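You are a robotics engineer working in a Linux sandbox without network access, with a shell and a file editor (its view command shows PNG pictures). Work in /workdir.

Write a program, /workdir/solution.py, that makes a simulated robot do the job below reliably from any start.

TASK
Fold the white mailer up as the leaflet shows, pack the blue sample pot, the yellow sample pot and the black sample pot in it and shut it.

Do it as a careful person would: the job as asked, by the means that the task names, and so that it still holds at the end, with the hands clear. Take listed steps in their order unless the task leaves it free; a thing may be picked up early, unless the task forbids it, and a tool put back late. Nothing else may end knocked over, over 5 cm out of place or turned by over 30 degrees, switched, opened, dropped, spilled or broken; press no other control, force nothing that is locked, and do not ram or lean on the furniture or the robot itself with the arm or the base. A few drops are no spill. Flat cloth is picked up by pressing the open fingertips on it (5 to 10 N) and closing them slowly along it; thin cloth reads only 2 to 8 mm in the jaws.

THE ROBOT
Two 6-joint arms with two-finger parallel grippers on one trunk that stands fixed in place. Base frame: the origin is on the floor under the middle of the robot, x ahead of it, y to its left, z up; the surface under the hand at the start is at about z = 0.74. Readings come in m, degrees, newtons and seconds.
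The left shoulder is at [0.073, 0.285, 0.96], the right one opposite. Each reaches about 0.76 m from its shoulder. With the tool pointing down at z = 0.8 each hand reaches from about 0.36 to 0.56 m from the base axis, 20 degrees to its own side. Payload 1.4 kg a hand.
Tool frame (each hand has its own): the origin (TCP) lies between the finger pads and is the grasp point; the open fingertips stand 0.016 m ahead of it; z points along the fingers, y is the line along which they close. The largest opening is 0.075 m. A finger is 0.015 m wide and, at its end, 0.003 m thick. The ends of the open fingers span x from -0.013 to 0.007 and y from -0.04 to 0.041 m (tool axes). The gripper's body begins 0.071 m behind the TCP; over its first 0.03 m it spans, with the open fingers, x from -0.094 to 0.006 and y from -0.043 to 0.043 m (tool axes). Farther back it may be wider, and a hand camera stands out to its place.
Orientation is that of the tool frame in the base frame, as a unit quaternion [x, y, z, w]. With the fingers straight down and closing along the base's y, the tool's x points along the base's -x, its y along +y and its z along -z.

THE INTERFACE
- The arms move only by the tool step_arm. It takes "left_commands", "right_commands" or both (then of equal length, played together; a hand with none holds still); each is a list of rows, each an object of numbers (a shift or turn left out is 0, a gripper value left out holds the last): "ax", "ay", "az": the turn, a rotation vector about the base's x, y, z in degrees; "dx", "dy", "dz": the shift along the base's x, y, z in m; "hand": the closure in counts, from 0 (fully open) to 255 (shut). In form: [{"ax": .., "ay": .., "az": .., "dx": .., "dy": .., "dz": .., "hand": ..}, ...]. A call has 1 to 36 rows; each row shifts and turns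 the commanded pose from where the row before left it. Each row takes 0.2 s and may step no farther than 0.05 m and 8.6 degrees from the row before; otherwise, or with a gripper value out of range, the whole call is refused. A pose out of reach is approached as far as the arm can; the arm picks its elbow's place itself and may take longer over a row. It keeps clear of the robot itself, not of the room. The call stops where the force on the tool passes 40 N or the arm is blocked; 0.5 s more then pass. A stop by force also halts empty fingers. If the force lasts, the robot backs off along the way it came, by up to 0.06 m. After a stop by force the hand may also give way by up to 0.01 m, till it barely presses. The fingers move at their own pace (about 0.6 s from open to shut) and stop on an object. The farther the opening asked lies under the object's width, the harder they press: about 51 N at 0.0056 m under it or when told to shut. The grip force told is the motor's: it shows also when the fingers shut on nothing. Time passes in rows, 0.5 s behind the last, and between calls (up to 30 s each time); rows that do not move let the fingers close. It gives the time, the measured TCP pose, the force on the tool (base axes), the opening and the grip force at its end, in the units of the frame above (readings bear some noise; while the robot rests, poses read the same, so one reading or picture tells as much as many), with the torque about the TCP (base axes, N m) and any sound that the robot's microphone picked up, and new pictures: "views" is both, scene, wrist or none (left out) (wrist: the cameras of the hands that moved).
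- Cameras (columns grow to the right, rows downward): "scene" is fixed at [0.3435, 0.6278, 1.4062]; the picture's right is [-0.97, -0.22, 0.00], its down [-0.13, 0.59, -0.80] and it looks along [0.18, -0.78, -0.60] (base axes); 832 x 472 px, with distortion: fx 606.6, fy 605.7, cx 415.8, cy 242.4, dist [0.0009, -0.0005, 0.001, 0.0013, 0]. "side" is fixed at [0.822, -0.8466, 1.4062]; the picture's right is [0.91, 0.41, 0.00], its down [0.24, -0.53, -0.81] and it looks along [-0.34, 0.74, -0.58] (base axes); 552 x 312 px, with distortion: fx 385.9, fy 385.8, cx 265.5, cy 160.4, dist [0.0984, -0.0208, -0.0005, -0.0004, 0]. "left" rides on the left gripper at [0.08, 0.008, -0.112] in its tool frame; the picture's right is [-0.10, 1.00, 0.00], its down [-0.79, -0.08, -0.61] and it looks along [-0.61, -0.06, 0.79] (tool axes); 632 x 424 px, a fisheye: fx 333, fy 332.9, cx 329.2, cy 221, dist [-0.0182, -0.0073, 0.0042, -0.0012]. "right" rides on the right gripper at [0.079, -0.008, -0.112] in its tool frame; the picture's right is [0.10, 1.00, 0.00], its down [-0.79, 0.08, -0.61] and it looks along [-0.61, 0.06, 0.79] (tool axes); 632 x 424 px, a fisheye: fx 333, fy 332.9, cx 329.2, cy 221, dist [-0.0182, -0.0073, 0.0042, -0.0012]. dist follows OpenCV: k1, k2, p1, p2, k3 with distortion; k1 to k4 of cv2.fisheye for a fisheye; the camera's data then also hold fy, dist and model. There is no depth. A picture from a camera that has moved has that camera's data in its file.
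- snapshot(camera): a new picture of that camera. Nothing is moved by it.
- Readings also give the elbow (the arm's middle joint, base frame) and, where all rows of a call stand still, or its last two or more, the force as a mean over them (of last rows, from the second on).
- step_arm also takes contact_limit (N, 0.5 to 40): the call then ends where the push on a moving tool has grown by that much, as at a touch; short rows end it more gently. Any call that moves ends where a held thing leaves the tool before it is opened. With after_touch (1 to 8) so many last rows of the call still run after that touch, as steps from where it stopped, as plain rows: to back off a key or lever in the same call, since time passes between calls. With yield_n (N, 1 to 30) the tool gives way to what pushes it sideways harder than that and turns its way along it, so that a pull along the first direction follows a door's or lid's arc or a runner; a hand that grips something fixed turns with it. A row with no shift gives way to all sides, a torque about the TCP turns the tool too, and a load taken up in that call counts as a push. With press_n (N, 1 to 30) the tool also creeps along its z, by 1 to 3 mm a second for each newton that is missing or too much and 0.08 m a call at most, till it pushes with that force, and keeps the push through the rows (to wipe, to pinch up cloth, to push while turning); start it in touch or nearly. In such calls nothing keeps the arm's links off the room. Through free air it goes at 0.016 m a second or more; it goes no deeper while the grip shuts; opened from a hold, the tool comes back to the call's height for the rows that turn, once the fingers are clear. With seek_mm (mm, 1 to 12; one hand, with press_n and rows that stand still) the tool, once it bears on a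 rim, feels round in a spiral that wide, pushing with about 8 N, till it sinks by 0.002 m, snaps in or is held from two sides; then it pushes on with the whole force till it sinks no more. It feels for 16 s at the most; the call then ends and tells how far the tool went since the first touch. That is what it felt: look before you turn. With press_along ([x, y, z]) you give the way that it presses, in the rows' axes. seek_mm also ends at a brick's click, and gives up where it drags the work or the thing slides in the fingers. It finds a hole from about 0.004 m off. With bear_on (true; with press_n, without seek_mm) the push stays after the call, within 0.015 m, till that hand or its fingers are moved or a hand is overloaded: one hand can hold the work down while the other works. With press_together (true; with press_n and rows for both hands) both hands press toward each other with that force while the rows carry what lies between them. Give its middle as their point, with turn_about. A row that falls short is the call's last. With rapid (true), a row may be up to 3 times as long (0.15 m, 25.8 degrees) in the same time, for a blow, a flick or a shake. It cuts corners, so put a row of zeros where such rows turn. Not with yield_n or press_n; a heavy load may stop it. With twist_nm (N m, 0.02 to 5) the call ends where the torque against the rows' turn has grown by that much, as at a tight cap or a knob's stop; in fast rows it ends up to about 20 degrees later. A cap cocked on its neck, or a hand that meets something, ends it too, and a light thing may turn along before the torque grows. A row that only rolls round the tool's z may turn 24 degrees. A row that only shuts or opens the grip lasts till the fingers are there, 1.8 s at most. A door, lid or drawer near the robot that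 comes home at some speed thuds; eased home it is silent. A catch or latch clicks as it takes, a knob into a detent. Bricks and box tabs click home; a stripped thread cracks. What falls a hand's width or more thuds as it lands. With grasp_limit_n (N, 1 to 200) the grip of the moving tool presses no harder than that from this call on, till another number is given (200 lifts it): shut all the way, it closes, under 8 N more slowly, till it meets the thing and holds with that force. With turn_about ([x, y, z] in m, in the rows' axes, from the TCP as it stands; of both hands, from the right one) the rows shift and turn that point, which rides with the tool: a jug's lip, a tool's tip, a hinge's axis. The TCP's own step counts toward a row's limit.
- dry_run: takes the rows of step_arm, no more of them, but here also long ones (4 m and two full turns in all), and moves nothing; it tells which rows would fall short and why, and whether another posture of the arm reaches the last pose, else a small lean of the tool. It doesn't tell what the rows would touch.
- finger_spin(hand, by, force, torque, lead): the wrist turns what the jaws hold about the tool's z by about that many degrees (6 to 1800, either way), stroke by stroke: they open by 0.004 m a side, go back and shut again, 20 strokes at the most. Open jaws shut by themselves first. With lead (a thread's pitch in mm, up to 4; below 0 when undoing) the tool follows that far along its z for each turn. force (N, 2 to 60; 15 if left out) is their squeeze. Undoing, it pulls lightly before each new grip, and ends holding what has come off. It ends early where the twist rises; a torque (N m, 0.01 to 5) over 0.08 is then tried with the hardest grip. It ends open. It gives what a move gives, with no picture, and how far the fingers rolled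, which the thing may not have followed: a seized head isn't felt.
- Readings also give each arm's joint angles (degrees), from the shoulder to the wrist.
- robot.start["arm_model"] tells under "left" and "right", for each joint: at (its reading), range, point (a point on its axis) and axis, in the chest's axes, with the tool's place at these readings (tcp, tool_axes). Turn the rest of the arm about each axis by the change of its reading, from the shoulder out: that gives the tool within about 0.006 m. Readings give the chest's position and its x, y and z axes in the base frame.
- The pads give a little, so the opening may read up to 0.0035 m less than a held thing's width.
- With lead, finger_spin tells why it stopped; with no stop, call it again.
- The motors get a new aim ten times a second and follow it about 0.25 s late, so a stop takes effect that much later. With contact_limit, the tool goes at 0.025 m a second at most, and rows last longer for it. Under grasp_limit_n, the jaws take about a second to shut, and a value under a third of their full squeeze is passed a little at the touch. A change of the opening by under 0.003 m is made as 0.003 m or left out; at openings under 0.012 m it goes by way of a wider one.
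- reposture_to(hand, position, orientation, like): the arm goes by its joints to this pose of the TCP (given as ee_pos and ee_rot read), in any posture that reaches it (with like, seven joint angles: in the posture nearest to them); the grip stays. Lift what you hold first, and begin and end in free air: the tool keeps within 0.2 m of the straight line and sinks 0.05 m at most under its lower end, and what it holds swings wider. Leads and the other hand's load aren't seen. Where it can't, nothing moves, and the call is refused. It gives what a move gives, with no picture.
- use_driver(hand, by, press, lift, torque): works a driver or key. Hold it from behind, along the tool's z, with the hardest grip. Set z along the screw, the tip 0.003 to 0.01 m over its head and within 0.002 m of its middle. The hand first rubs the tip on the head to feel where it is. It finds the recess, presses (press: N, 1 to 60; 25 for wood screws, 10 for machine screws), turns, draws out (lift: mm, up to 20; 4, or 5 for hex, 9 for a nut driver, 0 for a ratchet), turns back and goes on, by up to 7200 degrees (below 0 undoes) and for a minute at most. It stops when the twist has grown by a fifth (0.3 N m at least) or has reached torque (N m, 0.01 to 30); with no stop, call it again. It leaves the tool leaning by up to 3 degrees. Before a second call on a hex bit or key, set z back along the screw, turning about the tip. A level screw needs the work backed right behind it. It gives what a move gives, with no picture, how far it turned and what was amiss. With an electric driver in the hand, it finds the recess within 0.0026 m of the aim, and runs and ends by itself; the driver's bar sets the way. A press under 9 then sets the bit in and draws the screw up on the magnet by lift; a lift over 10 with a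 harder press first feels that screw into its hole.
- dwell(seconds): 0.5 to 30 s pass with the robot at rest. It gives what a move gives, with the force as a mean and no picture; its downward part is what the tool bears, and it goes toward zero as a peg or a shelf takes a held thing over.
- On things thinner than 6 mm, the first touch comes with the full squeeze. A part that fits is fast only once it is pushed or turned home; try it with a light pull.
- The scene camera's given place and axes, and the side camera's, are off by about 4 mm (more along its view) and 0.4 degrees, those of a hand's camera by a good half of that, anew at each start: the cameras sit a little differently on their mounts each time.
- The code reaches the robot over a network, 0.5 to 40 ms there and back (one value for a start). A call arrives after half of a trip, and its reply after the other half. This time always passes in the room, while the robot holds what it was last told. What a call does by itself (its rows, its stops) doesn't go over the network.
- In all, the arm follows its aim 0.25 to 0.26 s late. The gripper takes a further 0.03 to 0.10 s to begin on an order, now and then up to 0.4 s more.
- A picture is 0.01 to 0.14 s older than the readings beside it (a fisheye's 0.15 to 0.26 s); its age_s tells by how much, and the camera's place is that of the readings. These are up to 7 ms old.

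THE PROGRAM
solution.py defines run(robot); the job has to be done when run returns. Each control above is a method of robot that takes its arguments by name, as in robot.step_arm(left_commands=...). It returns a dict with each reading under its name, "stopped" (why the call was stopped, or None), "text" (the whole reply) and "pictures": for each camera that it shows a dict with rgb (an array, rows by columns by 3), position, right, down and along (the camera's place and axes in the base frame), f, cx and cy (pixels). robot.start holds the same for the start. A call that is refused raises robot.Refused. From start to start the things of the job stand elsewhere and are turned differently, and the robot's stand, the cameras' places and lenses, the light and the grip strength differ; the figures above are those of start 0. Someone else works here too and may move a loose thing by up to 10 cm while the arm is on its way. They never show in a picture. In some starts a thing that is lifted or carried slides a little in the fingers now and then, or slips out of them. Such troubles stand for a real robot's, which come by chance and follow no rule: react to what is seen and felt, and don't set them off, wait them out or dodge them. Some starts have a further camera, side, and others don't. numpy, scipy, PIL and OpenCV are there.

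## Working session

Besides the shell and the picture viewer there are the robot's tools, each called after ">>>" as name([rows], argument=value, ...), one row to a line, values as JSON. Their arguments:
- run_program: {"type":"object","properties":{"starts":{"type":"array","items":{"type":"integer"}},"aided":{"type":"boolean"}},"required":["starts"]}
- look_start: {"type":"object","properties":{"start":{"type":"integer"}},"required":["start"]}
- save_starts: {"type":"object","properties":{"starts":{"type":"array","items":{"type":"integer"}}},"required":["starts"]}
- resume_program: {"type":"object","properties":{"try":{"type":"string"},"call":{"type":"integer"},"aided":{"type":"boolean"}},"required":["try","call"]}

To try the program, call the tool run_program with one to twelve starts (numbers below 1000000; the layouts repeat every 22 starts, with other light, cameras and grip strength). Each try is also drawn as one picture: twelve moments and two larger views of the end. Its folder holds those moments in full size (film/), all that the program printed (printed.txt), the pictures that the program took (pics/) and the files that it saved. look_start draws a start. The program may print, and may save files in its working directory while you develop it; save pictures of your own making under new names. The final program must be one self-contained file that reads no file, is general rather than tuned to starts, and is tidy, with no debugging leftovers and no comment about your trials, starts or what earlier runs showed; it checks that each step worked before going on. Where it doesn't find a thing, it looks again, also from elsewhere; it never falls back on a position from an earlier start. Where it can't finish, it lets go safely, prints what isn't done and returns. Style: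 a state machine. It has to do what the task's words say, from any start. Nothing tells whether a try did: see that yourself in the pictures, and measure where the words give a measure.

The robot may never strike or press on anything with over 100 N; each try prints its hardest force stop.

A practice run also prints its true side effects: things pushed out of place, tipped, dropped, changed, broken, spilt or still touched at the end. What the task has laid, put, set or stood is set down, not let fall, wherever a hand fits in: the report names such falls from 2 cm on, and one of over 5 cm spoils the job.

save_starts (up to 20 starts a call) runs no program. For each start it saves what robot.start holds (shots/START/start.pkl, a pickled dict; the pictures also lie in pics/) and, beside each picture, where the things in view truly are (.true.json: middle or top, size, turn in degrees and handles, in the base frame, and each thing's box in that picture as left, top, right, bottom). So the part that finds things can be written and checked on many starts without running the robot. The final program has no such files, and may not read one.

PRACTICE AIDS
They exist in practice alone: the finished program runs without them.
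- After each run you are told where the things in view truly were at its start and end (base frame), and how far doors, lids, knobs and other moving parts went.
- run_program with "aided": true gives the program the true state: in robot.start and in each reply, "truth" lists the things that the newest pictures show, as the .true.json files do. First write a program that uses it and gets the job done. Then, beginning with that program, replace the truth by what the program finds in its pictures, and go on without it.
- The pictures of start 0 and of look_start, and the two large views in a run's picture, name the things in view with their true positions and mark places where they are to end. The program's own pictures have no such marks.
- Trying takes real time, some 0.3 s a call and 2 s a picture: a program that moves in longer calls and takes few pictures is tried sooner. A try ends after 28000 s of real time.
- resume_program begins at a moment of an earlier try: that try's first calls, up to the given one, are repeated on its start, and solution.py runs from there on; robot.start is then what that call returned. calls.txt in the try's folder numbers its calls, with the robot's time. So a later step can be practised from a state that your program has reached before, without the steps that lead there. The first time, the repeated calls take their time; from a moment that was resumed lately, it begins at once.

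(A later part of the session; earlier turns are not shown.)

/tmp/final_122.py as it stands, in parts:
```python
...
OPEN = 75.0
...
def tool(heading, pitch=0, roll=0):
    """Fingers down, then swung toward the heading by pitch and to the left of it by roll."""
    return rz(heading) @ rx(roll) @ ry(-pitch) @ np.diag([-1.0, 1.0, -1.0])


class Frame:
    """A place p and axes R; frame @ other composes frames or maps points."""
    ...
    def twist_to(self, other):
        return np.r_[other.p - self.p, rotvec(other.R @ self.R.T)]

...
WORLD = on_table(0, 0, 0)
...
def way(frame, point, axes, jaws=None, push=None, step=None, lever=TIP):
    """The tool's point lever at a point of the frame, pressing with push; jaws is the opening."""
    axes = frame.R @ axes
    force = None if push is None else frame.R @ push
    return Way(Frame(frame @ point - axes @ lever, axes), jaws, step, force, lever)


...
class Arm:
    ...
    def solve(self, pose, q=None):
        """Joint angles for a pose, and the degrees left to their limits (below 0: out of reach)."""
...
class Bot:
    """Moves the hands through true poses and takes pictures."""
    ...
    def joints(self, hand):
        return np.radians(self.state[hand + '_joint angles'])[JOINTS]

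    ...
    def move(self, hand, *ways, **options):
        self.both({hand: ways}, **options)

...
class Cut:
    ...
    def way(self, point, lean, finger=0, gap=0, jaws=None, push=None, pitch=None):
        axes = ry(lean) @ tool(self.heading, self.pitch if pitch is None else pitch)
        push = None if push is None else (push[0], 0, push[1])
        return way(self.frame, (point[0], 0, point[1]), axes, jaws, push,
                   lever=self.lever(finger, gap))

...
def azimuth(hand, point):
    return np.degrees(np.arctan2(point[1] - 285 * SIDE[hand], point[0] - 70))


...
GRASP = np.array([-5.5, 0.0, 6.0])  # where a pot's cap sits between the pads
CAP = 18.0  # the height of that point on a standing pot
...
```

View /workdir/runs/123_start176/film.png

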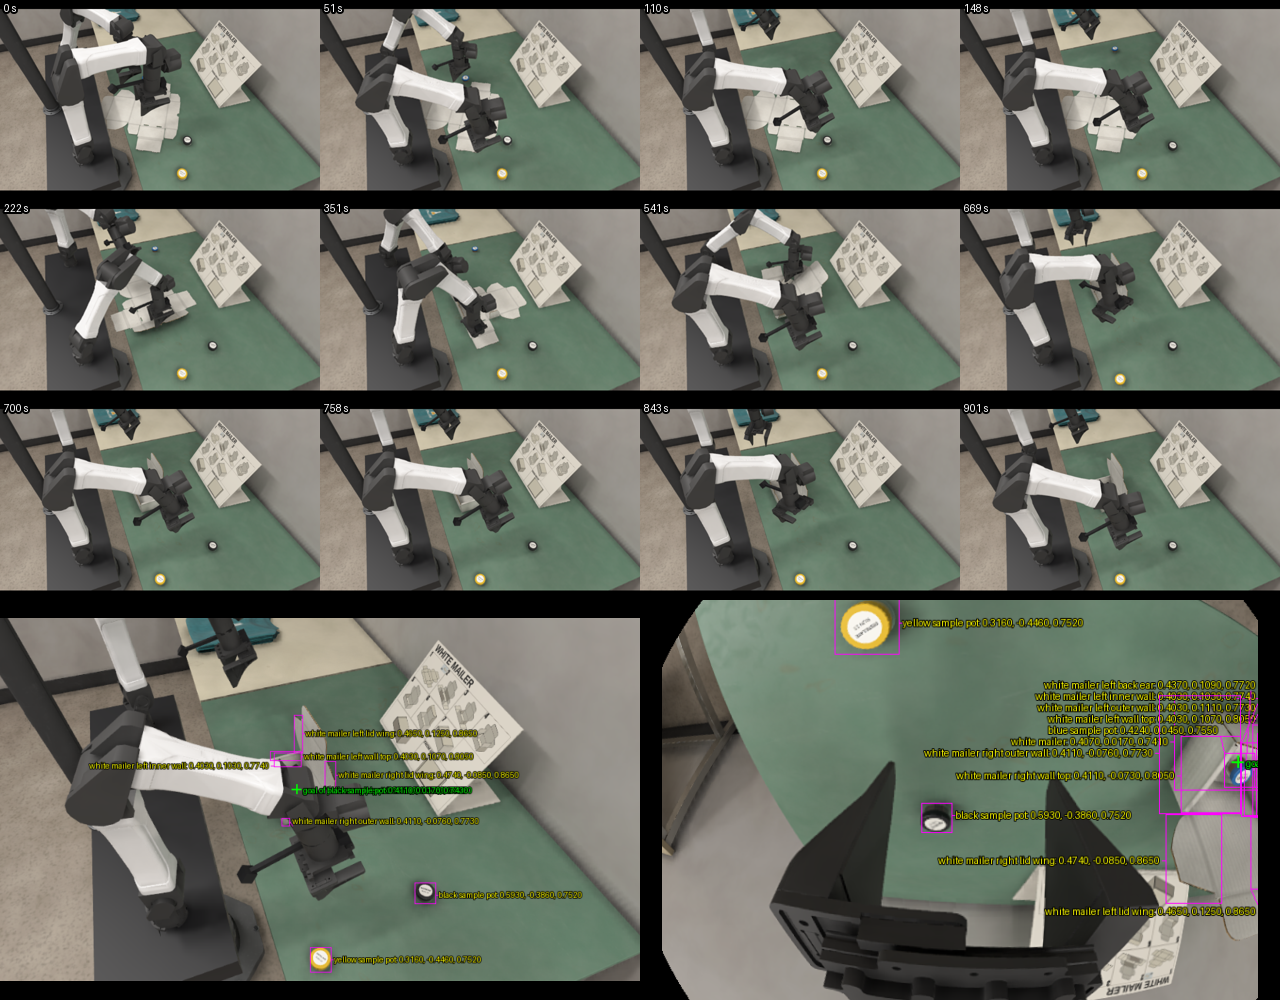

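```bash
cd /workdir && sed -n '66,116p;117,348p' src/p4_job.py
```

```text
def nearer_hand(point):
    return 'left' if point[1] > 0 else 'right'


def azimuth(hand, point):
    return np.degrees(np.arctan2(point[1] - 285 * SIDE[hand], point[0] - 70))


def stretch(points):
    """How far points on the table are from the nearer shoulder."""
    return np.hypot(points[..., 0] - 70, abs(points[..., 1]) - 285)


def span(pitch):
    """The stretch at which a hand with that pitch still takes a pot with ease."""
    return 468 + 4.1 * pitch


# ---------------------------------------------------------------- the job

GRASP = np.array([-5.5, 0.0, 6.0])  # where a pot's cap sits between the pads
CAP = 18.0  # the height of that point on a standing pot
TILT = 9  # at which a pot may be set down
EASY_ELBOW, STEADY_ELBOW = 62, 54  # a straighter arm is unsteady
FULL = 200  # no limit on the squeeze
SETTLE = 6  # seconds in which a held crease takes its set
MIDDLE = (55, 0, 0)  # of the flat blank
HOME = on_table(392, 0, 0)  # where the tray is finished and packed
LIFT = 48  # of a pot that is carried over the table
BERTHS = {'blue': (24, 29, 4, 42), 'yellow': (24, -29, -4, 42), 'black': (-18, 0, 0, 20)}

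# For the right hand, mirrored for the left: x, y, height, heading, pitch and roll.
CALIBRATION = [(300, -190, 140, 60, -10, 0), (390, -70, 110, 40, 5, 0), (320, -40, 70, 90, 25, -15),
               (310, 0, 90, 10, 10, 20), (390, 10, 60, 115, 25, -15), (450, -30, 70, 60, 30, 0),
               (500, -110, 60, 20, 25, -20), (510, -100, 90, 100, 10, -25),
               (410, -190, 55, 90, 20, 0), (350, -150, 100, 70, -15, 10),
               (410, -170, 60, 10, 15, 20), (440, -80, 60, 125, 15, -20),
               (350, -80, 70, -15, 0, 0)]

# For the left hand, mirrored for the right: x, y, heading and pitch.
OVERLOOKS = [(330, 260, 60, 12), (410, 330, 5, 28), (320, 430, 0, 3), (345, 300, -20, 5),
             (410, 250, -15, 28), (410, 380, 20, 28)]

# Places on the flat blank where a fingertip can press to slide it.
SPOTS = np.array([(x, m * y, 0) for m in (1, -1) for x, y in (
    (0, 60), (-35, 125), (35, 125), (0, 190), (-92, 55), (-92, 115), (93, 55), (93, 115),
    (150, 50), (215, 50), (195, 105), (268, 40))] + [(0, 0, 0), (93, 0, 0), (185, 0, 0)], float)


class Job:
    """A state machine: each state is a method that gives the name of the next state."""
    VISITS = 10

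    def __init__(self, robot):
        self.bot = Bot(robot)
        self.state = 'survey'
        self.visits = Counter()
        self.mailer = self.table = self.carrying = None
        self.pots, self.lid_in, self.packed, self.latched, self.vacant = {}, {}, [], [], []
        self.first = self.hand = 'right'
        self.lid_went_home = False
        self.holding, self.rolled, self.fast, self.put_in = set(), set(), set(), set()

    def run(self):
        while self.state != 'done':
            self.visits[self.state, self.hand] += 1
            if self.visits[self.state, self.hand] > self.VISITS:
                raise Stuck('it kept failing')
            try:
                self.state = getattr(self, self.state)()
            except Setback as setback:
                print(f'{self.state}: {setback}')
                self.let_go()

    # ------------------------------------------------------------ looking

    @property
    def box(self):
        return on_table(*self.mailer.pose.p[:2], self.mailer.pose.yaw)

    @property
    def lid(self):
        return self.mailer.frames()['lid'] @ UPRIGHT_LID.inv()

    def angle(self, hinge):
        return self.mailer.angles[hinge]

    def lies_at(self, goal, shift, turn):
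        error = self.box.twist_to(goal)
        return np.linalg.norm(error[:3]) < shift and abs(np.degrees(error[5])) < turn

    def expect(self, angles=None, pose=None):
        self.mailer = self.mailer.changed(pose, angles)

    def park(self, *hands):
        self.bot.both({hand: [way(WORLD, (330, 360 * SIDE[hand], 160), tool(0, 15), OPEN)]
                       for hand in hands}, step=45, turn=8.4)
        self.bot.check_in(hands)

    def overlook(self, x, y, heading, pitch):
        """Pictures of the whole table, with each hand over its side."""
        self.bot.both({hand: [way(WORLD, (x, m * y, 190), tool(m * heading, pitch), OPEN), PAUSE]
                       for hand, m in SIDE.items()}, step=45, turn=8.4)
        return [self.bot.picture(camera) for camera in (*HANDS, 'scene')]

    def viewpoint(self, hand, place, higher=0):
        """A pose from which the hand's camera sees that place past the fingers."""
        heading = -60 * SIDE[hand]
        x, y = place[:2] - polar(heading, 170 + higher)
        return way(WORLD, (np.clip(x, 260, 430), y, 190 + higher), tool(heading, 28), OPEN)

    def fit(self, pictures, mailer, doubts):
        """How well the hands' pictures bear out the mailer that fits best, and that mailer."""
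        loose = np.array([15, 15, 0.3, 0.003, 0.003, 0.15])
        if self.holding:
            loose[2:5] = 2, 0.03, 0.03
        elif mailer.pose.p[2] > TABLE + 5:
            loose[2:5] = 5, 0.003, 0.09
        slack = {name: 4.0 for name in set(HINGES) - self.fast if abs(mailer.angles[name]) > 5}
        slack |= dict.fromkeys(doubts, 8.0)
        mailer = refine(pictures, mailer, loose, slack, (16, 10, 6, 4, 2))[0]
        for hinge, (low, high) in doubts.items():
            mailer = scan(pictures, mailer, hinge, low, high)
        mailer = refine(pictures, mailer, loose, slack, (5, 4, 3, 2, 2))[0]
        return support(pictures[:2], mailer)[0], mailer

    def look(self, doubts=None, still=(), tilts=()):
        """Finds the mailer anew; doubts gives the ranges of the hinges that may stand anyhow.

        Hands that hold the mailer or are named in still take their pictures where they are.
        The mailer may also have tipped back by one of the tilts.
        """
        free = [hand for hand in HANDS if hand not in self.holding and hand not in still]
        expected = self.mailer.changed(self.box)
        doubts = {name: ends for name, ends in (doubts or {}).items() if name not in self.fast}
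        for higher in (0, 40, 80):
            if free:
                self.bot.both({hand: [self.viewpoint(hand, self.box.p, higher), PAUSE]
                               for hand in free}, step=45, turn=8.4)
            pictures = [self.bot.picture(hand) for hand in HANDS]
            self.bot.check_in([*free, *still])
            fits = [self.fit(pictures, expected, doubts)]
            fits += [self.fit(pictures, tipped(expected, tilt), {}) for tilt in tilts]
            if max(share for share, _ in fits) < 0.63:
                more = pictures + [self.bot.picture('scene')]
                moved = search(more, expected, 120 + 2 * higher, 30 + 2 * higher, 10)
                fits.append(self.fit(more, moved, doubts))
            share, mailer = max(fits, key=lambda fit: fit[0])
            least = 0.52
            if share < least:
                # Walls that were let go half folded may have sprung anywhere.
                walls = {name: (max(angle - 39, 0), angle + 39)
                         for name, angle in mailer.angles.items()
                         if 'wall' in name and angle > 5 and name not in self.fast}
                least, (share, mailer) = 0.62, self.fit(pictures, mailer, walls | doubts)
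            if share > least:
                self.mailer = mailer
                return pictures
        raise Setback('the mailer was not found')

    def find_packed(self):
        """Looks which of the pots that were put in the tray do stand in it."""
        pictures = self.look()
        points = grid(-90, 90, -115, 115, 1.5, POT_HEIGHT + CARD) - WORLD.p
        free, points = (abs(points[..., :2]) < [45, 70]).all(-1), self.box @ points
        self.packed = []
        for colour in POTS:
            place, score = find_pot(pictures, colour, points, 1.5, free)
            if colour in self.put_in and score > 0.25:
                self.packed.append(colour)
                free &= np.linalg.norm(points[..., :2] - place, axis=-1) > 32

    def find_pots(self):
        """Finds the pots that are not packed yet, and the table with what else stands on it."""
        points = grid(150, 800, -650, 650, 2.5, POT_HEIGHT)
        in_tray = (abs(self.box.inv() @ points)[..., :2] < [70, 100]).all(-1)
        trust = {colour: 1.0 * (~in_tray & (stretch(points) < 700))
                 for colour in POTS if colour not in self.packed}
        for colour, place in self.vacant:
            if colour in trust:
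                trust[colour][np.linalg.norm(points[..., :2] - place, axis=-1) < 30] *= 0.6
        pictures = self.overlook(*OVERLOOKS[0])
        for pose in OVERLOOKS[1:]:
            pictures += self.overlook(*pose)
            table = self.table or Table(pictures, self.mailer, ())
            on_top = table.value(table.inside, points) > 8
            found = {colour: find_pot(pictures, colour, points, 2.5, on_top * weights)
                     for colour, weights in trust.items()}
            self.pots = {colour: place for colour, (place, score) in found.items() if score > 0.18}
            if all(score > 0.55 for _, score in found.values()):
                break
        if len(self.pots) < len(found):
            raise Setback('a pot was not found')
        self.table = self.table or Table(pictures, self.mailer, self.pots.values())

    # ------------------------------------------------------------ handling

    def release(self, hand, back=75):
        """Opens a hand where it is and draws it back along its fingers."""
        pose = self.bot.pose(hand)
        self.bot.move(hand, Way(pose, min(self.bot.width(hand) + 26, OPEN)), PAUSE,
                      Way(pose @ Frame((0, 0, -back))), squeeze=FULL)
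        self.holding.discard(hand)

    def let_go(self):
        """Frees both hands, one that steadies the mailer last, and takes them clear of it."""
        for hand in sorted(HANDS, key=lambda hand: hand in self.holding):
            for _ in range(2):
                try:
                    if hand == self.carrying:
                        self.carrying, pose = None, self.bot.pose(hand)
                        self.bot.move(hand, way(WORLD, (*(pose @ GRASP)[:2], CAP + CARD), pose.R,
                                                lever=GRASP), step=10)
                    self.release(hand, 60)
                    pose = self.bot.pose(hand)
                    self.bot.move(hand, Way(Frame((*pose.p[:2], max(pose.p[2], TABLE + 140)),
                                                  pose.R)))
                    self.park(hand)
                    self.bot.anchor(hand)
                    break
                except Setback as setback:
                    print(f'letting go: {setback}')
        self.holding.clear()

    def grip_card(self, hand, what, squeeze=FULL, layers=1):
        if not 0.8 < self.bot.grip(hand, squeeze) < 4 * layers + 2:
            raise Setback(f'the {what} is not in the jaws')

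    def easing(self, hand, target):
        """The little more pitch that the hand needs to be steady at target(pitch)."""
        return next((more for more in (0, 3) if self.bot.elbow(hand, target(more)) > STEADY_ELBOW),
                    6)

    def bearing(self, hand, place, least):
        """A heading, and the lowest pitch from least on, at which a hand takes a pot with ease."""
        best, most = None, 20
        for pitch in range(least, 52, 3):
            for heading in azimuth(hand, place) + np.array([0, 30, -30, 60, -60]):
                target = way(WORLD, (*place, 50), tool(heading, pitch), lever=GRASP)
                bend = self.bot.elbow(hand, target)
                if bend > EASY_ELBOW:
                    return heading, pitch
                if bend > most:
                    best, most = (heading, pitch), bend
        if best is None:
            raise Setback('a pot is out of reach')
        return best

    def pick(self, hand, colour, least):
        """Takes a pot, after a look from just above it. Gives the hand's pitch."""
        place = self.pots.pop(colour)

        def grasp(height, back=0, steeper=0, opening=None, step=None):
            return way(WORLD, (*(place - polar(heading, back)), height),
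                       tool(heading, pitch - steeper), opening, step=step, lever=GRASP)

        for _ in range(4):
            heading, pitch = self.bearing(hand, place, least)
            # A pitched hand has its camera low, so it looks from higher up.
            height, steeper = 85 + 2 * max(pitch - 25, 0), max(pitch - 39, 0)
            self.bot.move(hand, grasp(height, 20 + 3 * steeper, steeper, OPEN), *[PAUSE] * 5,
                          squeeze=FULL)
            points = grid(*place[0] + [-130, 130], *place[1] + [-130, 130], 1.5, POT_HEIGHT)
            before, (place, score) = place, find_pot([self.bot.picture(hand)], colour, points, 1.5)
            if score < 0.2:
                self.vacant.append((colour, before))
                raise Setback(f'the {colour} pot is not where it was seen')
            if np.linalg.norm(place - before) < 20:
                break
        self.bot.move(hand, grasp(55), grasp(CAP, step=12))
        if not 20 < self.bot.grip(hand, 25) < 47:
            raise Setback(f'the {colour} pot is not in the jaws')
        self.carrying = hand
        return pitch

    def carry(self, hand, *ways):
        self.bot.move(hand, *ways)
        if self.bot.width(hand) < 20:
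            self.carrying = None
            raise Setback('the pot slipped out')
```

```bash
cd /workdir && sed -n '1,345p' src/p3_robot.py
```

```text
# ---------------------------------------------------------------- the robot

JOINTS = [0, 1, 3, 4, 5, 6]
STIFFNESS = np.array([75e3, 75e3, 75e3, 11e3, 11e3, 10e3])  # of the joints, N mm per radian

Way = namedtuple('Way', 'pose jaws step force lever', defaults=(None,) * 5)


class Setback(Exception):
    """A step went wrong in a way that letting go and trying again may mend."""


def way(frame, point, axes, jaws=None, push=None, step=None, lever=TIP):
    """The tool's point lever at a point of the frame, pressing with push; jaws is the opening."""
    axes = frame.R @ axes
    force = None if push is None else frame.R @ push
    return Way(Frame(frame @ point - axes @ lever, axes), jaws, step, force, lever)


def jaws(opening):
    return Way(jaws=opening)


PAUSE = Way()
Row = namedtuple('Row', 'command jaws way')


def between(start, end, step, turn):
    """Evenly spaced poses after start up to end, at most step and turn apart."""
    twist = start.twist_to(end)
    count = int(np.ceil(max(np.linalg.norm(twist[:3]) / step,
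                            np.degrees(np.linalg.norm(twist[3:])) / turn, 0.5) - 1e-3))
    return [start.nudged(twist * k / count) for k in range(1, count + 1)]


def remaining(ways, first):
    """The waypoints from that one on, the first of them with the pose and opening then due."""
    if first == len(ways):
        return []
    due = ways[0]
    for target in ways[1:first + 1]:
        due = (target if target.pose else due)._replace(
            jaws=due.jaws if target.jaws is None else target.jaws)
    return [due, *ways[first + 1:]]


def leaning_out(target, hand):
    """The waypoint with the wrist a little farther from the other arm."""
    twist = np.array([0, 0, 0, -0.1 * SIDE[hand], 0, 0])
    return target._replace(pose=target.pose and target.pose.nudged(twist, target.pose @ TIP))


class Arm:
    """An arm's kinematics, with a learnt linear model of how far the tool is off its readings."""
    SPREAD = np.r_[[0.025] * 6, [10] * 3, [0.015] * 3, [0.001] * 3, [0.003] * 6, [0.25] * 6,
                   [1] * 12, [2.5] * 3, [0.004] * 3]
    NOISE = np.diag([0.8] * 3 + [0.002] * 3) ** 2

    def __init__(self, start, hand):
        model = start['arm_model'][hand]
        chest = np.array(start['chest position'])
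        self.zero = np.radians(model['at'])[JOINTS]
        self.low, self.high = np.radians(model['range'])[JOINTS].T
        self.points = 1000 * (chest + model['point'])[JOINTS]
        self.axes = unit(np.array(model['axis'])[JOINTS])
        self.tool = Frame(1000 * (chest + model['tcp']),
                          Rotation.from_matrix(np.transpose(model['tool_axes'])).as_matrix())
        self.forget()

    def forget(self):
        self.errors = np.zeros(len(self.SPREAD))
        self.covariance = np.diag(self.SPREAD ** 2)

    def links(self, q):
        """The tool's pose, its Jacobian, and each joint's place and link frame."""
        link, places, links = Frame(), [], []
        for point, axis, angle in zip(self.points, self.axes, q - self.zero):
            places.append(link @ point)
            turn = rot(axis * angle)
            link = link @ Frame(point - turn @ point, turn)
            links.append(link)
        pose = link @ self.tool
        axes = np.array([link.R @ axis for link, axis in zip(links, self.axes)])
        return pose, np.vstack([np.cross(axes, pose.p - places).T, axes.T]), places, links

    def solve(self, pose, q=None):
        """Joint angles for a pose, and the degrees left to their limits (below 0: out of reach)."""
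        q = self.zero if q is None else q
        weights = np.array([1, 1, 1, 200, 200, 200])
        for _ in range(50):
            now, jacobian = self.links(q)[:2]
            error, jacobian = weights * now.twist_to(pose), weights[:, None] * jacobian
            if np.linalg.norm(error) < 0.05:
                return q, np.degrees(np.minimum(q - self.low, self.high - q).min())
            step = np.linalg.solve(jacobian.T @ jacobian + 100 * np.eye(6), jacobian.T @ error)
            q = np.clip(q + step / max(1, abs(step).max() / 0.4), self.low - 0.2, self.high + 0.2)
        return q, -90

    def effects(self, q, lag=np.zeros(6), camera=False):
        """The twist of the tool (or of its camera) per unit of each error in the model."""
        pose, jacobian, places, links = self.links(q)
        masses = [(1, 1.4, (places[1] + places[2]) / 2), (2, 1.0, (places[2] + places[3]) / 2),
                  (3, 0.8, places[4]), (5, 0.8, pose @ (-30, 0, -100))]
        torques = np.array([
            sum(jacobian[3:, j] @ np.cross(centre - places[j], [0, 0, -0.0098 * mass])
                for link, mass, centre in masses if j <= link) for j in range(6)])

        def shifts(axes):
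            return np.vstack([axes, np.zeros((3, 3))])

        def turns(centre, axes):
            return np.vstack([np.cross(axes.T, pose.p - centre).T, axes])

        sag, play = jacobian * torques, jacobian * np.tanh(torques / 0.05)
        return np.hstack([jacobian, shifts(np.eye(3)), turns(places[0], np.eye(3)),
                          sag[:, 1:4] * [1, 1, 3], sag[:, 3:], play[:, 3:], jacobian * lag,
                          *[shifts(link.R) for link in links[:4]], camera * shifts(pose.R),
                          camera * turns(pose @ (80, 0, -112), pose.R)])

    def true(self, reading, q, lag=np.zeros(6)):
        return reading.nudged(self.effects(q, lag) @ self.errors)

    def command_for(self, pose, q):
        """The reading at which the tool truly has the pose, and the joint angles there."""
        for _ in range(2):
            q = self.solve(pose.nudged(-self.effects(q) @ self.errors), q)[0]
        return pose.nudged(-self.effects(q) @ self.errors), q

    def spared(self, pose, q):
        """The pose, tilted about the fingertips as far as the wrist's range demands."""
        excess = q - np.clip(q, self.low + 0.05, self.high - 0.05)
        wrist = [joint for joint in (3, 4) if excess[joint]]
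        if not wrist:
            return pose
        tilts = np.vstack([np.cross(np.eye(3), -pose.R @ TIP).T, np.eye(3)])
        gains = np.linalg.lstsq(self.links(q)[1], tilts, rcond=None)[0]
        tilt = np.linalg.lstsq(gains[wrist], -excess[wrist], rcond=None)[0]
        return pose.nudged(np.r_[0, 0, 0, np.clip(tilt, -0.15, 0.15)], pose @ TIP)

    def loaded(self, target, q):
        """The pose to aim for so that the soft joints press with the waypoint's force."""
        if target.force is None:
            return target.pose
        jacobian = self.links(self.solve(target.pose, q)[0])[1]
        wrench = np.r_[target.force, np.cross(target.pose.R @ target.lever, target.force)]
        return target.pose.nudged(jacobian @ (jacobian.T @ wrench / STIFFNESS))

    def learn(self, effects, correction, remaining):
        """Takes in a camera's measured correction, and the covariance that remains of it."""
        spread = effects @ self.covariance @ effects.T + self.NOISE
        gain = self.covariance @ effects.T @ np.linalg.inv(spread)
        self.errors = self.errors + gain @ correction
        self.covariance = self.covariance - gain @ (spread - remaining) @ gain.T


class Bot:
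    """Moves the hands through true poses and takes pictures."""
    HAND_SHAPE = [((-8, 0, -8), 25), ((-30, 0, -45), 50), ((-42, 0, -100), 62),
                  ((-42, 0, -170), 55), ((30, 0, -116), 18), ((56, 0, -118), 18),
                  ((85, 0, -120), 22)]

    def __init__(self, robot):
        self.robot = robot
        self.state = robot.start
        self.arms = {hand: Arm(robot.start, hand) for hand in HANDS}
        self.commands = {hand: self.reading(hand) for hand in HANDS}
        self.adrift = set()  # hands whose commanded pose is unknown, as a row fell short
        self.clicks = 0

    def reading(self, hand):
        return Frame(1000 * np.array(self.state[hand + '_ee_pos']),
                     Rotation.from_quat(self.state[hand + '_ee_rot']).as_matrix())

    def joints(self, hand):
        return np.radians(self.state[hand + '_joint angles'])[JOINTS]

    def width(self, hand):
        return 1000 * self.state[hand + '_gripper_width']

    def lag(self, hand):
        """How far each joint trails its command."""
        arm, q = self.arms[hand], self.joints(hand)
        lag = arm.solve(self.commands[hand], q)[0] - arm.solve(self.reading(hand), q)[0]
        return np.clip(lag, -0.012, 0.012)

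    def pose(self, hand):
        return self.arms[hand].true(self.reading(hand), self.joints(hand), self.lag(hand))

    def aim(self, hand):
        arm, command = self.arms[hand], self.commands[hand]
        return arm.true(command, arm.solve(command, self.joints(hand))[0])

    def elbow(self, hand, target):
        """The elbow's bend at a pose; 0 out of reach, or with the camera too near the chest."""
        arm = self.arms[hand]
        command, q = arm.command_for(target.pose, self.joints(hand))
        q, slack = arm.solve(command, q)
        return np.degrees(q[2]) if slack > 6 and (command @ (89, 0, -121))[0] > 180 else 0

    def rows(self, hand, ways, step, turn):
        """The rows that lead through the waypoints, by at most step and turn each."""
        arm, command, q = self.arms[hand], self.commands[hand], self.joints(hand)
        pose, rows = self.aim(hand), []
        for number, target in enumerate(ways):
            end = pose if target.pose is None else arm.loaded(target, q)
            for part in between(pose, end, target.step or step, turn):
                goal, q = arm.command_for(part, q)
                for command in between(command, arm.spared(goal, q), 49, 8.55):
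                    rows.append(Row(command, target.jaws, number))
            pose = end
        return rows

    def send(self, rows, squeeze):
        arguments = {} if squeeze is None else {'grasp_limit_n': squeeze}
        for hand in rows:
            arguments[hand + '_commands'] = commands = []
            for row in rows[hand]:
                twist = self.commands[hand].twist_to(row.command)
                values = np.r_[twist[:3] / 1000, np.degrees(twist[3:])]
                commands.append(dict(zip(('dx', 'dy', 'dz', 'ax', 'ay', 'az'), values.tolist())))
                if row.jaws is not None:
                    commands[-1]['hand'] = int(255 * (1 - min(row.jaws, OPEN) / OPEN))
                self.commands[hand] = row.command
        self.state = self.robot.step_arm(**arguments)
        heard = re.findall(r'^heard.*', self.state['text'], re.M)
        self.clicks += sum(line.count('click') for line in heard)

    def anchor(self, hand):
        """Sets a hand's commanded pose to where it is."""
        reading = self.reading(hand)
        try:
            self.state = self.robot.reposture_to(
                hand=hand, position=list(self.state[hand + '_ee_pos']),
                orientation=list(self.state[hand + '_ee_rot']),
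                like=list(self.state[hand + '_joint angles']))
        except self.robot.Refused:
            return
        self.commands[hand] = reading
        self.adrift.discard(hand)

    def check_in(self, hands):
        """Anchors those hands in free air that rest far from their commanded poses."""
        for hand in hands:
            if np.linalg.norm(self.reading(hand).p - self.commands[hand].p) > 12:
                self.anchor(hand)

    def play(self, rows, squeeze):
        """Plays rows in step for the hands. Gives the row in which they were cut short, if any."""
        count = max(map(len, rows.values()))
        for path in rows.values():
            path += path[-1:] * (count - len(path))
        for first in range(0, count, 36):
            self.send({hand: path[first:first + 36] for hand, path in rows.items()}, squeeze)
            text = self.state['text']
            if self.state['stopped']:
                self.commands = {hand: self.reading(hand) for hand in HANDS}
                self.adrift.clear()
                row = re.search(r'stopped in row (\d+)', text)
                return min(first + (int(row[1]) if row else 36), count) - 1
            short = dict(re.findall(r'(left|right) hand out of reach.*?row (\d+)', text))
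            if short:
                row = first + min(map(int, short.values())) - 1
                self.commands |= {hand: path[row].command for hand, path in rows.items()}
                self.adrift |= short.keys()
                return row
        return None

    def both(self, ways, step=30, turn=7.5, squeeze=None):
        """Moves each hand through its waypoints, leaving out those that it can't reach."""
        for _ in range(6):
            for hand in self.adrift & ways.keys():
                self.anchor(hand)
            resting = {hand: [Way(self.aim(hand))] for hand in HANDS if hand not in ways}
            rows = {hand: self.rows(hand, ways[hand], step, turn) for hand in ways}
            row, stopped = self.play(rows, squeeze), self.state['stopped']
            if row is None:
                return
            if stopped and 'left the tool' not in self.state['text']:
                raise Setback(stopped)
            # A flap that moves in the fingers ends the call too: go on from where it stopped.
            crowded = self.adrift & rows.keys() if 'other arm' in self.state['text'] else set()
            ways = {hand: remaining(ways[hand], path[row].way + (hand in self.adrift - crowded))
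                    for hand, path in rows.items()} | (resting if stopped else {})
            for hand in crowded:
                rest = Way(self.aim(hand)), *ways[hand]
                ways[hand] = [leaning_out(target, hand) for target in rest]
            ways = {hand: rest for hand, rest in ways.items() if rest}
            if not ways:
                return
        raise Setback('the hands are kept from their way')

    def move(self, hand, *ways, **options):
        self.both({hand: ways}, **options)

    def grip(self, hand, squeeze):
        """Shuts the jaws with that force and gives the opening that is left."""
        self.move(hand, jaws(0), squeeze=squeeze)
        return self.width(hand)

    def make_up(self, hand, target):
        """Aims past a waypoint by as much as friction has kept the hand from it."""
        for _ in range(2):
            miss = target.pose.p - self.pose(hand).p
            if np.linalg.norm(miss) > 4:
                self.move(hand, Way(Frame(miss) @ self.aim(hand)), PAUSE, step=6)

    def relax(self, hand):
        """Stops a hand pressing."""
        self.move(hand, Way(self.pose(hand)))

    def wait(self, seconds):
        self.state = self.robot.dwell(seconds=seconds)

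    def spheres(self, hand):
        """Spheres that roughly fill a hand and its arm."""
        pose = self.pose(hand)
        places = self.arms[hand].links(self.joints(hand))[2]
        joints = [pose @ (-42, 0, -200), places[3], places[2] + [0, 0, 30], places[1]]
        return [(pose @ centre, radius) for centre, radius in self.HAND_SHAPE] + [
            (a + (b - a) * share, 55) for a, b in zip(joints, joints[1:])
            for share in (0.25, 0.5, 0.75, 1)]

    def camera_effects(self, hand):
        return self.arms[hand].effects(self.joints(hand), self.lag(hand), camera=True)

    def picture(self, camera):
        data = self.robot.snapshot(camera=camera)['pictures'][camera]
        axes = Rotation.from_matrix(np.transpose([data['right'], data['down'], data['along']]))
        pose = Frame(1000 * np.array(data['position']), axes.as_matrix())
        obstacles = [sphere for hand in HANDS if hand != camera for sphere in self.spheres(hand)]
        if camera not in HANDS:
            return Picture(data, pose, pose.p, np.diag([6] * 3 + [0.008] * 3) ** 2, obstacles)
        arm, effects, tcp = self.arms[camera], self.camera_effects(camera), self.reading(camera).p
        twist = effects @ arm.errors
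        spread = effects @ arm.covariance @ effects.T + arm.NOISE
        return Picture(data, pose.nudged(twist, tcp), tcp + twist[:3], spread, obstacles)
```

```bash
cd /workdir && sed -n '570,662p;892,936p' src/p4_job.py; sed -n 360,400p runs/123_start176/calls.txt
```

```text
    def workplace(self, y, x=380):
        return on_table(min(x, self.table.far - 315), y, 0)

    def sweep(self):
        """The poses by which the flat blank gets sideways, keeping short of what stands behind."""
        m = 1 if wrap(self.box.yaw) > 0 else -1
        goal = on_table(min(400, self.table.far - 255), -90 * m, 90 * m)
        path = [self.box.toward(goal, share, MIDDLE) for share in np.linspace(0, 1, 11)]
        limit = max(self.table.far - 20, (self.box @ OUTLINE)[:, 0].max())
        return [Frame((min(limit - (pose @ OUTLINE)[:, 0].max(), 0), 0, 0)) @ pose for pose in path]

    def out_of_the_way(self, points, colour, margin=0):
        """Where a pot is clear of the blank and the hands at work, and within reach for packing."""
        x, y = points[..., 0] - margin, abs(points[..., 1]) - margin
        clear = (x > 370) & (y > np.interp(x, [460, 480, 530, 560], [405, 345, 345, 300]))
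        for pose in self.sweep():
            flat = pose.inv() @ points
            clear &= ~np.any([within(panel, flat, 40 + margin) for panel in PANELS.values()], 0)
        return clear & (stretch(points) < span(BERTHS[colour][3]) - margin)

    # ------------------------------------------------------------ states

    def survey(self):
        """Finds the flat blank."""
        self.park(*HANDS)
        pictures = [self.bot.picture('scene')]
        for pose in [None] + OVERLOOKS:
            pictures += self.overlook(*pose) if pose else []
            mailer = search(pictures, Mailer(on_table(440, 30, 0)), 256, 180, 16)
            self.mailer = refine(pictures, mailer, [30, 30, 0.1, 0.001, 0.001, 0.2], {},
                                 (24, 16, 10, 6, 4, 2, 2))[0]
            share, count = support(pictures, self.mailer)
            if share > 0.6 and count > 150:
                self.expect(dict.fromkeys(HINGES, 0.0), self.box)
                return 'calibrate'
        raise Stuck('the mailer was not found')

    def calibrate(self):
        """Learns where the hands truly are from their cameras' views of the blank."""
        fixed = [0.01] * 3 + [1e-4] * 3
        for hand in HANDS:
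            arm, m, good = self.bot.arms[hand], -SIDE[hand], 0
            arm.forget()
            targets = [way(WORLD, (x, m * y, z), tool(m * heading, pitch, m * roll), OPEN * (k % 2))
                       for k, (x, y, z, heading, pitch, roll) in enumerate(CALIBRATION)]
            views = [self.viewpoint(hand, np.array([390, 90 * m * k])) for k in (-1, 0, 1)]
            for target in views + targets:
                self.bot.move(hand, target, PAUSE, PAUSE)
                picture = self.bot.picture(hand)
                for reaches in ((12, 8, 5, 3, 2, 2), (45, 30, 30, 20, 12, 8, 5, 3, 2, 2)):
                    mailer, twists, remaining = refine([picture], self.mailer, fixed,
                                                       dict.fromkeys(HINGES, 0.3), reaches)
                    share, count = support([picture], mailer)
                    if share > 0.72 and count > 40:
                        arm.learn(self.bot.camera_effects(hand), twists[0], remaining[0])
                        good += 1
                        break
            self.park(hand)
            if good < 7:
                return 'survey'
        before = self.box
        self.look()
        return 'clear_pots' if self.lies_at(before, 4, 1.2) else 'survey'

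    def clear_pots(self):
        """Sets aside one pot that stands where the blank or the hands will pass."""
        self.find_pots()
        for colour in sorted(self.pots, key=lambda colour: self.pots[colour][0]):
            place = self.pots[colour]
            if self.out_of_the_way(np.r_[place, TABLE], colour):
                continue
            points = Table.POINTS
            good = (self.out_of_the_way(points, colour, 12) & (self.table.room > 35)
                    & (points[..., 1] * place[1] > 0) & (stretch(points) < span(15)))
            for other in self.pots.keys() - {colour}:
                good &= np.linalg.norm(points[..., :2] - self.pots[other], axis=-1) > 78
            if not good.any():
                continue
            goal = min(points[good][:, :2], key=lambda p: np.hypot(p[0] - 585, abs(p[1]) - 395))
            hand = nearer_hand(place)
            heading, pitch = self.bearing(hand, goal, 15)
            axes = tool(heading, max(pitch, self.pick(hand, colour, max(pitch - TILT, 15))))

            def over(height, step=None):
                return way(WORLD, (*goal, CAP + height), axes, step=step, lever=GRASP)

            self.carry(hand, Way(Frame((0, 0, LIFT)) @ self.bot.pose(hand)), over(LIFT))
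            self.carry(hand, over(-1, step=10))
            self.carrying = None
            self.bot.move(hand, jaws(OPEN), PAUSE, over(80), squeeze=FULL)
            return 'clear_pots'
        return 'turn_blank'

    def pack_pots(self):
        """Puts the next pot in."""
        self.find_packed()
        if len(self.packed) == len(POTS):
            return 'take_lid'
        colour = next(colour for colour in POTS if colour not in self.packed)
        if colour not in self.pots:
            self.find_pots()
        self.park(*HANDS)
        hand, (x, y, heading, pitch) = nearer_hand(self.pots[colour]), BERTHS[colour]
        pitch = max(pitch, self.pick(hand, colour, pitch) - TILT)

        def at(height, y=y, back=0, step=None):
            return way(self.box, (x - back, y, CAP + CARD + height), tool(heading, pitch),
                       step=step, lever=GRASP)

        beside = 240 * SIDE[hand]
        self.carry(hand, Way(Frame((0, 0, LIFT)) @ self.bot.pose(hand)), at(LIFT, beside, 10))
        self.put_in.add(colour)
        # High enough for a pot that has slid down to the fingertips.
        self.carry(hand, at(100, 0.8 * beside, 10), PAUSE, at(100, back=8))
        self.carry(hand, at(30, back=4, step=15))
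        self.carry(hand, at(8, back=3, step=8), at(-1, step=4))
        self.carrying = None
        self.bot.move(hand, jaws(50), PAUSE, at(30, back=2, step=10), at(78, back=4),
                      at(100, back=30), squeeze=FULL)
        return 'pack_pots'

    def bring_home(self):
        """Tows a tray that has strayed back to where both hands reach its lid."""
        self.look()
        box, hand = self.box, OTHER[nearer_hand(self.box.p)]

        def at(pose, height=40, opening=None, step=None):
            return way(pose, (-61.5, 30 * SIDE[hand], height), tool(-90 * SIDE[hand], 30), opening,
                       step=step)

        self.park(*HANDS)
        self.bot.move(hand, at(box, 110, 30), at(box, step=15))
        self.grip_card(hand, 'front wall')
        self.bot.move(hand, at(box.toward(HOME, 0.5)), at(HOME), step=12, turn=4)
        self.bot.move(hand, jaws(26), PAUSE, at(HOME, 110))
        self.expect(pose=HOME)
        return 'pack_pots'

360 637.9 s step_arm
361 640.6 s step_arm
362 643.2 s step_arm
363 643.2 s snapshot
364 643.3 s snapshot
365 645.8 s step_arm
366 648.3 s step_arm
367 648.4 s snapshot
368 650.4 s step_arm
369 653.7 s step_arm
370 655.0 s step_arm
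371 655.8 s step_arm
372 656.7 s step_arm
373 657.4 s reposture_to
374 658.8 s step_arm
375 659.9 s step_arm
376 661.4 s step_arm
377 662.2 s reposture_to
378 664.5 s step_arm
379 664.6 s snapshot
380 664.6 s snapshot
381 668.8 s step_arm
382 668.8 s snapshot
383 668.8 s snapshot
384 668.9 s snapshot
385 671.4 s step_arm
386 671.4 s snapshot
387 671.4 s snapshot
388 671.5 s snapshot
389 673.4 s step_arm
390 676.2 s step_arm
391 676.2 s snapshot
392 677.2 s step_arm
393 678.0 s reposture_to
394 678.7 s step_arm
395 679.4 s reposture_to
396 682.8 s step_arm
397 684.1 s step_arm
398 684.8 s step_arm
399 685.7 s step_arm
400 686.5 s reposture_to
```

```bash
cd /workdir && cat dev/peek.py; cat > solution.py <<'E'
def run(robot):
    print(robot.start['text'])
    for k in robot.start:
        if k.startswith('right'): print(k, robot.start[k])
    print(robot.start.get('arm_model', {}).get('right'))
E
```

```text
def run(robot):
    print(robot.start['text'][:1500])
    seen = {}
    for cam in ('scene', 'left', 'right'):
        r = robot.snapshot(camera=cam)
        for t in r.get('truth') or []:
            seen[t['name']] = t
    for k, t in seen.items():
        if k == 'white mailer' or 'pot' in k or 'lid' in k or 'tuck' in k:
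            print(k, {a: b for a, b in t.items() if a in ('centre', 'yaw', 'tilt', 'now')})
```

>>> resume_program(try="runs/123_start176", call=392)

```text
start 176: the program ran to its end; ended at 677 s after 0 calls; force stops 0; side effects: none; picture: runs/124_start176/film.png
truly, at the start (base frame, m): white mailer middle [0.417, -0.103, 0.741], turned 61.0 degrees; blue sample pot middle [0.444, 0.148, 0.752], turned -98.0 degrees; white mailer inside top [0.414, -0.101, 0.743], turned 61.0 degrees; yellow sample pot middle [0.41, -0.456, 0.752], turned -54.0 degrees; black sample pot middle [0.498, -0.32, 0.752], turned -34.0 degrees; white mailer lid middle [0.255, -0.015, 0.741], turned to -0.0 degrees (shut 90.0, open 0.0); white mailer right lid wing middle [0.305, 0.079, 0.741], turned to 0.0 degrees (shut 90.0, open 0.0); white mailer back wall middle [0.336, -0.058, 0.741], turned to -0.0 degrees (shut 90.0, open 0.0); white mailer tuck flap middle [0.178, 0.027, 0.741], turned to -0.0 degrees (shut 90.0, open 0.0); white mailer right back ear middle [0.393, 0.044, 0.741], turned to 0.0 degrees (shut 90.0, open 0.0); white mailer left lid wing middle [0.204, -0.107, 0.741], turned to 0.0 degrees (shut 90.0, open 0.0); white mailer left back ear middle [0.281, -0.162, 0.741], turned to 0.0 degrees (shut 90.0, open 0.0); white mailer left inner wall middle [0.325, -0.273, 0.741], turned to 0.0 degrees (shut 90.0, open 0.0); white mailer left wall top middle [0.341, -0.243, 0.741], turned to 0.0 degrees (shut 90.0, open 0.0); white mailer left outer wall middle [0.358, -0.213, 0.741], turned to 0.0 degrees (shut 90.0, open 0.0); white mailer right outer wall middle [0.477, 0.007, 0.741], turned to 0.0 degrees (shut 90.0, open 0.0)
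truly, at the end (base frame, m): white mailer middle [0.407, 0.017, 0.741], turned -87.0 degrees; blue sample pot middle [0.424, 0.045, 0.755], turned -72.0 degrees; white mailer inside top [0.411, 0.017, 0.743], turned -87.0 degrees; yellow sample pot middle [0.316, -0.446, 0.752], turned -58.0 degrees; black sample pot middle [0.593, -0.386, 0.752], turned -41.0 degrees; white mailer left lid wing middle [0.465, 0.125, 0.865], turned to 1.1 degrees (shut 90.0, open 0.0); white mailer left wall top middle [0.403, 0.107, 0.805], turned to 83.1 degrees (shut 90.0, open 0.0); white mailer left front ear middle [0.368, 0.106, 0.772], turned to 89.5 degrees (shut 90.0, open 0.0); white mailer left outer wall middle [0.403, 0.111, 0.773], turned to 89.6 degrees (shut 90.0, open 0.0); white mailer left inner wall middle [0.403, 0.103, 0.774], turned to 96.2 degrees (shut 90.0, open 0.0); white mailer left back ear middle [0.437, 0.109, 0.772], turned to 89.5 degrees (shut 90.0, open 0.0); white mailer right front ear middle [0.377, -0.074, 0.772], turned to 89.5 degrees (shut 90.0, open 0.0); white mailer right wall top middle [0.411, -0.073, 0.805], turned to 80.6 degrees (shut 90.0, open 0.0); white mailer right outer wall middle [0.411, -0.076, 0.773], turned to 89.6 degrees (shut 90.0, open 0.0); white mailer tuck flap middle [0.471, 0.02, 0.952], turned to 0.1 degrees (shut 90.0, open 0.0); white mailer lid middle [0.47, 0.02, 0.864], turned to -0.1 degrees (shut 90.0, open 0.0)
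truly, parts that move: white mailer lid turns from 90 (shut) to 0 (open) degrees: -0 at the start, -0.1 to 0.5 on the way, -0.1 at the end; white mailer right lid wing turns from 90 (shut) to 0 (open) degrees: 0 at the start, 0 to 1.4 on the way, 1.3 at the end; white mailer back wall turns from 90 (shut) to 0 (open) degrees: -0 at the start, -0.5 to 89.2 on the way, 89.2 at the end; white mailer tuck flap turns from 90 (shut) to 0 (open) degrees: -0 at the start, -0 to 0.1 on the way, 0.1 at the end; white mailer right back ear turns from 90 (shut) to 0 (open) degrees: 0 at the start, 0 to 153.3 on the way, 89.5 at the end; white mailer left lid wing turns from 90 (shut) to 0 (open) degrees: 0 at the start, 0 to 1.2 on the way, 1.1 at the end; white mailer left back ear turns from 90 (shut) to 0 (open) degrees: 0 at the start, 0 to 153 on the way, 89.5 at the end; white mailer left inner wall turns from 90 (shut) to 0 (open) degrees: 0 at the start, 0 to 110 on the way, 96.2 at the end
time_s: 677.2
left_ee_pos: [0.3374, 0.3796, 0.9201]
left_ee_rot: [-0.008, 0.988, -0.005, 0.156]
left_ft_force: [-0.7, -0.4, -0.2]
left_torque: [-0.04, -0.02, -0.01]
left_gripper_width: 0.0749
left_finger_force: 0.0
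left_joint angles: [-17.0, -1.4, 0.0, 119.3, 45.0, 84.4, -15.2]
left_elbow: [0.073, 0.304, 1.224]
right_ee_pos: [0.2932, -0.4424, 0.8427]
right_ee_rot: [0.281, 0.884, -0.127, 0.352]
right_ft_force: [-0.4, 0.5, 1.3]
right_torque: [0.03, 0.03, -0.04]
right_gripper_width: 0.0749
right_finger_force: 0.0
right_joint angles: [-28.3, -15.0, 0.0, 160.6, -9.2, 96.2, 4.4]
right_elbow: [0.018, -0.2773, 1.2149]
right hand out of reach, approached as far as the arm can: row 2 (row 2: the arm would meet the robot's body; short by 0.015 m and 1.0 degrees)
right joints allow a turn about the tool's z of: [120.0, 0.0]
chest position: [-0.0, -0.0001, 0.96]
chest axes: [[1.0, 0.0, 0.0], [0.0, 1.0, 0.0], [0.0, 0.0, 1.0]]
right_ee_pos [0.2932, -0.4424, 0.8427]
right_ee_rot [0.281, 0.884, -0.127, 0.352]
right_ft_force [-0.4, 0.5, 1.3]
right_torque [0.03, 0.03, -0.04]
right_gripper_width 0.0749
right_finger_force 0.0
right_joint angles [-28.3, -15.0, 0.0, 160.6, -9.2, 96.2, 4.4]
right_elbow [0.018, -0.2773, 1.2149]
right hand out of reach, approached as far as the arm can row 2 (row 2: the arm would meet the robot's body; short by 0.015 m and 1.0 degrees)
right joints allow a turn about the tool's z of [120.0, 0.0]
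{'at': [9.79, 5.18, 0.0, 91.32, 83.18, 89.57, 9.78], 'range': [[-148.0, 173.0], [-88.0, 118.0], [0.0, 0.0], [2.0, 175.0], [-88.0, 88.0], [2.0, 178.0], [-118.0, 118.0]], 'point': [[0.06, -0.3, -0.0409], [0.0797, -0.2966, 0.0], [0.0797, -0.2966, 0.0], [0.1032, -0.2925, 0.2629], [0.3498, -0.25, 0.2948], [0.3891, -0.2432, 0.221], [0.3503, -0.2496, 0.1855]], 'axis': [[0.0, 0.0, 1.0], [-0.1701, 0.9854, 0.0], [0.0, 0.0, 0.0], [-0.1701, 0.9854, 0.0], [-0.1701, 0.9854, 0.0], [-0.9854, -0.1701, -0.0057], [0.0043, 0.0084, -1.0]], 'slides': [False, False, False, False, False, False, False], 'tcp': [0.3069, -0.2485, 0.0543], 'tool_axes': [[-1.0, -0.0002, -0.0043], [-0.0003, 1.0, 0.0084], [0.0043, 0.0084, -1.0]]}
```

```bash
cd /workdir && cp /tmp/final_122.py solution.py && cat >> solution.py <<'E'


def run(robot):
    import json
    bot = Bot(robot)
    out = []
    for hand in ('right',):
        bot.move(hand, way(WORLD, (360, -330, 140), tool(0, 15), OPEN))
        arm = bot.arms[hand]
        for x in (200, 240, 280, 320, 360):
            for y in (-110, -200, -290, -380, -470):
                place = np.array([x, y], float)
                for pitch in (15, 33, 42):
                    for off in (0, 30, -30, 60, -60, 90, -90):
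                        heading = azimuth(hand, place) + off
                        t = way(WORLD, (*place, CAP), tool(heading, pitch), lever=GRASP)
                        q, slack = arm.solve(t.pose, bot.joints(hand))
                        if slack < 0 or q[2] < np.radians(120):
                            continue
                        rows, at = [], bot.commands[hand]
                        for pose in (Frame((0, 0, 90)) @ t.pose, t.pose):
                            tw = at.twist_to(pose)
                            v = np.r_[tw[:3] / 1000, np.degrees(tw[3:])]
                            rows.append(dict(zip(('dx', 'dy', 'dz', 'ax', 'ay', 'az'), v.tolist())))
                            at = pose
                        try:
                            text = robot.dry_run(**{hand + '_commands': rows})['text']
                        except robot.Refused as e:
                            text = 'REFUSED ' + str(e)
                        out.append(dict(x=x, y=y, pitch=pitch, off=off, q=np.degrees(q).round(1).tolist(), slack=float(slack),
                                        cam=(t.pose @ (89, 0, -121)).round().tolist(), text=text))
    json.dump(out, open('dry.json', 'w'))
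    print(len(out), out[0])
E
```

```text
(no output)
```

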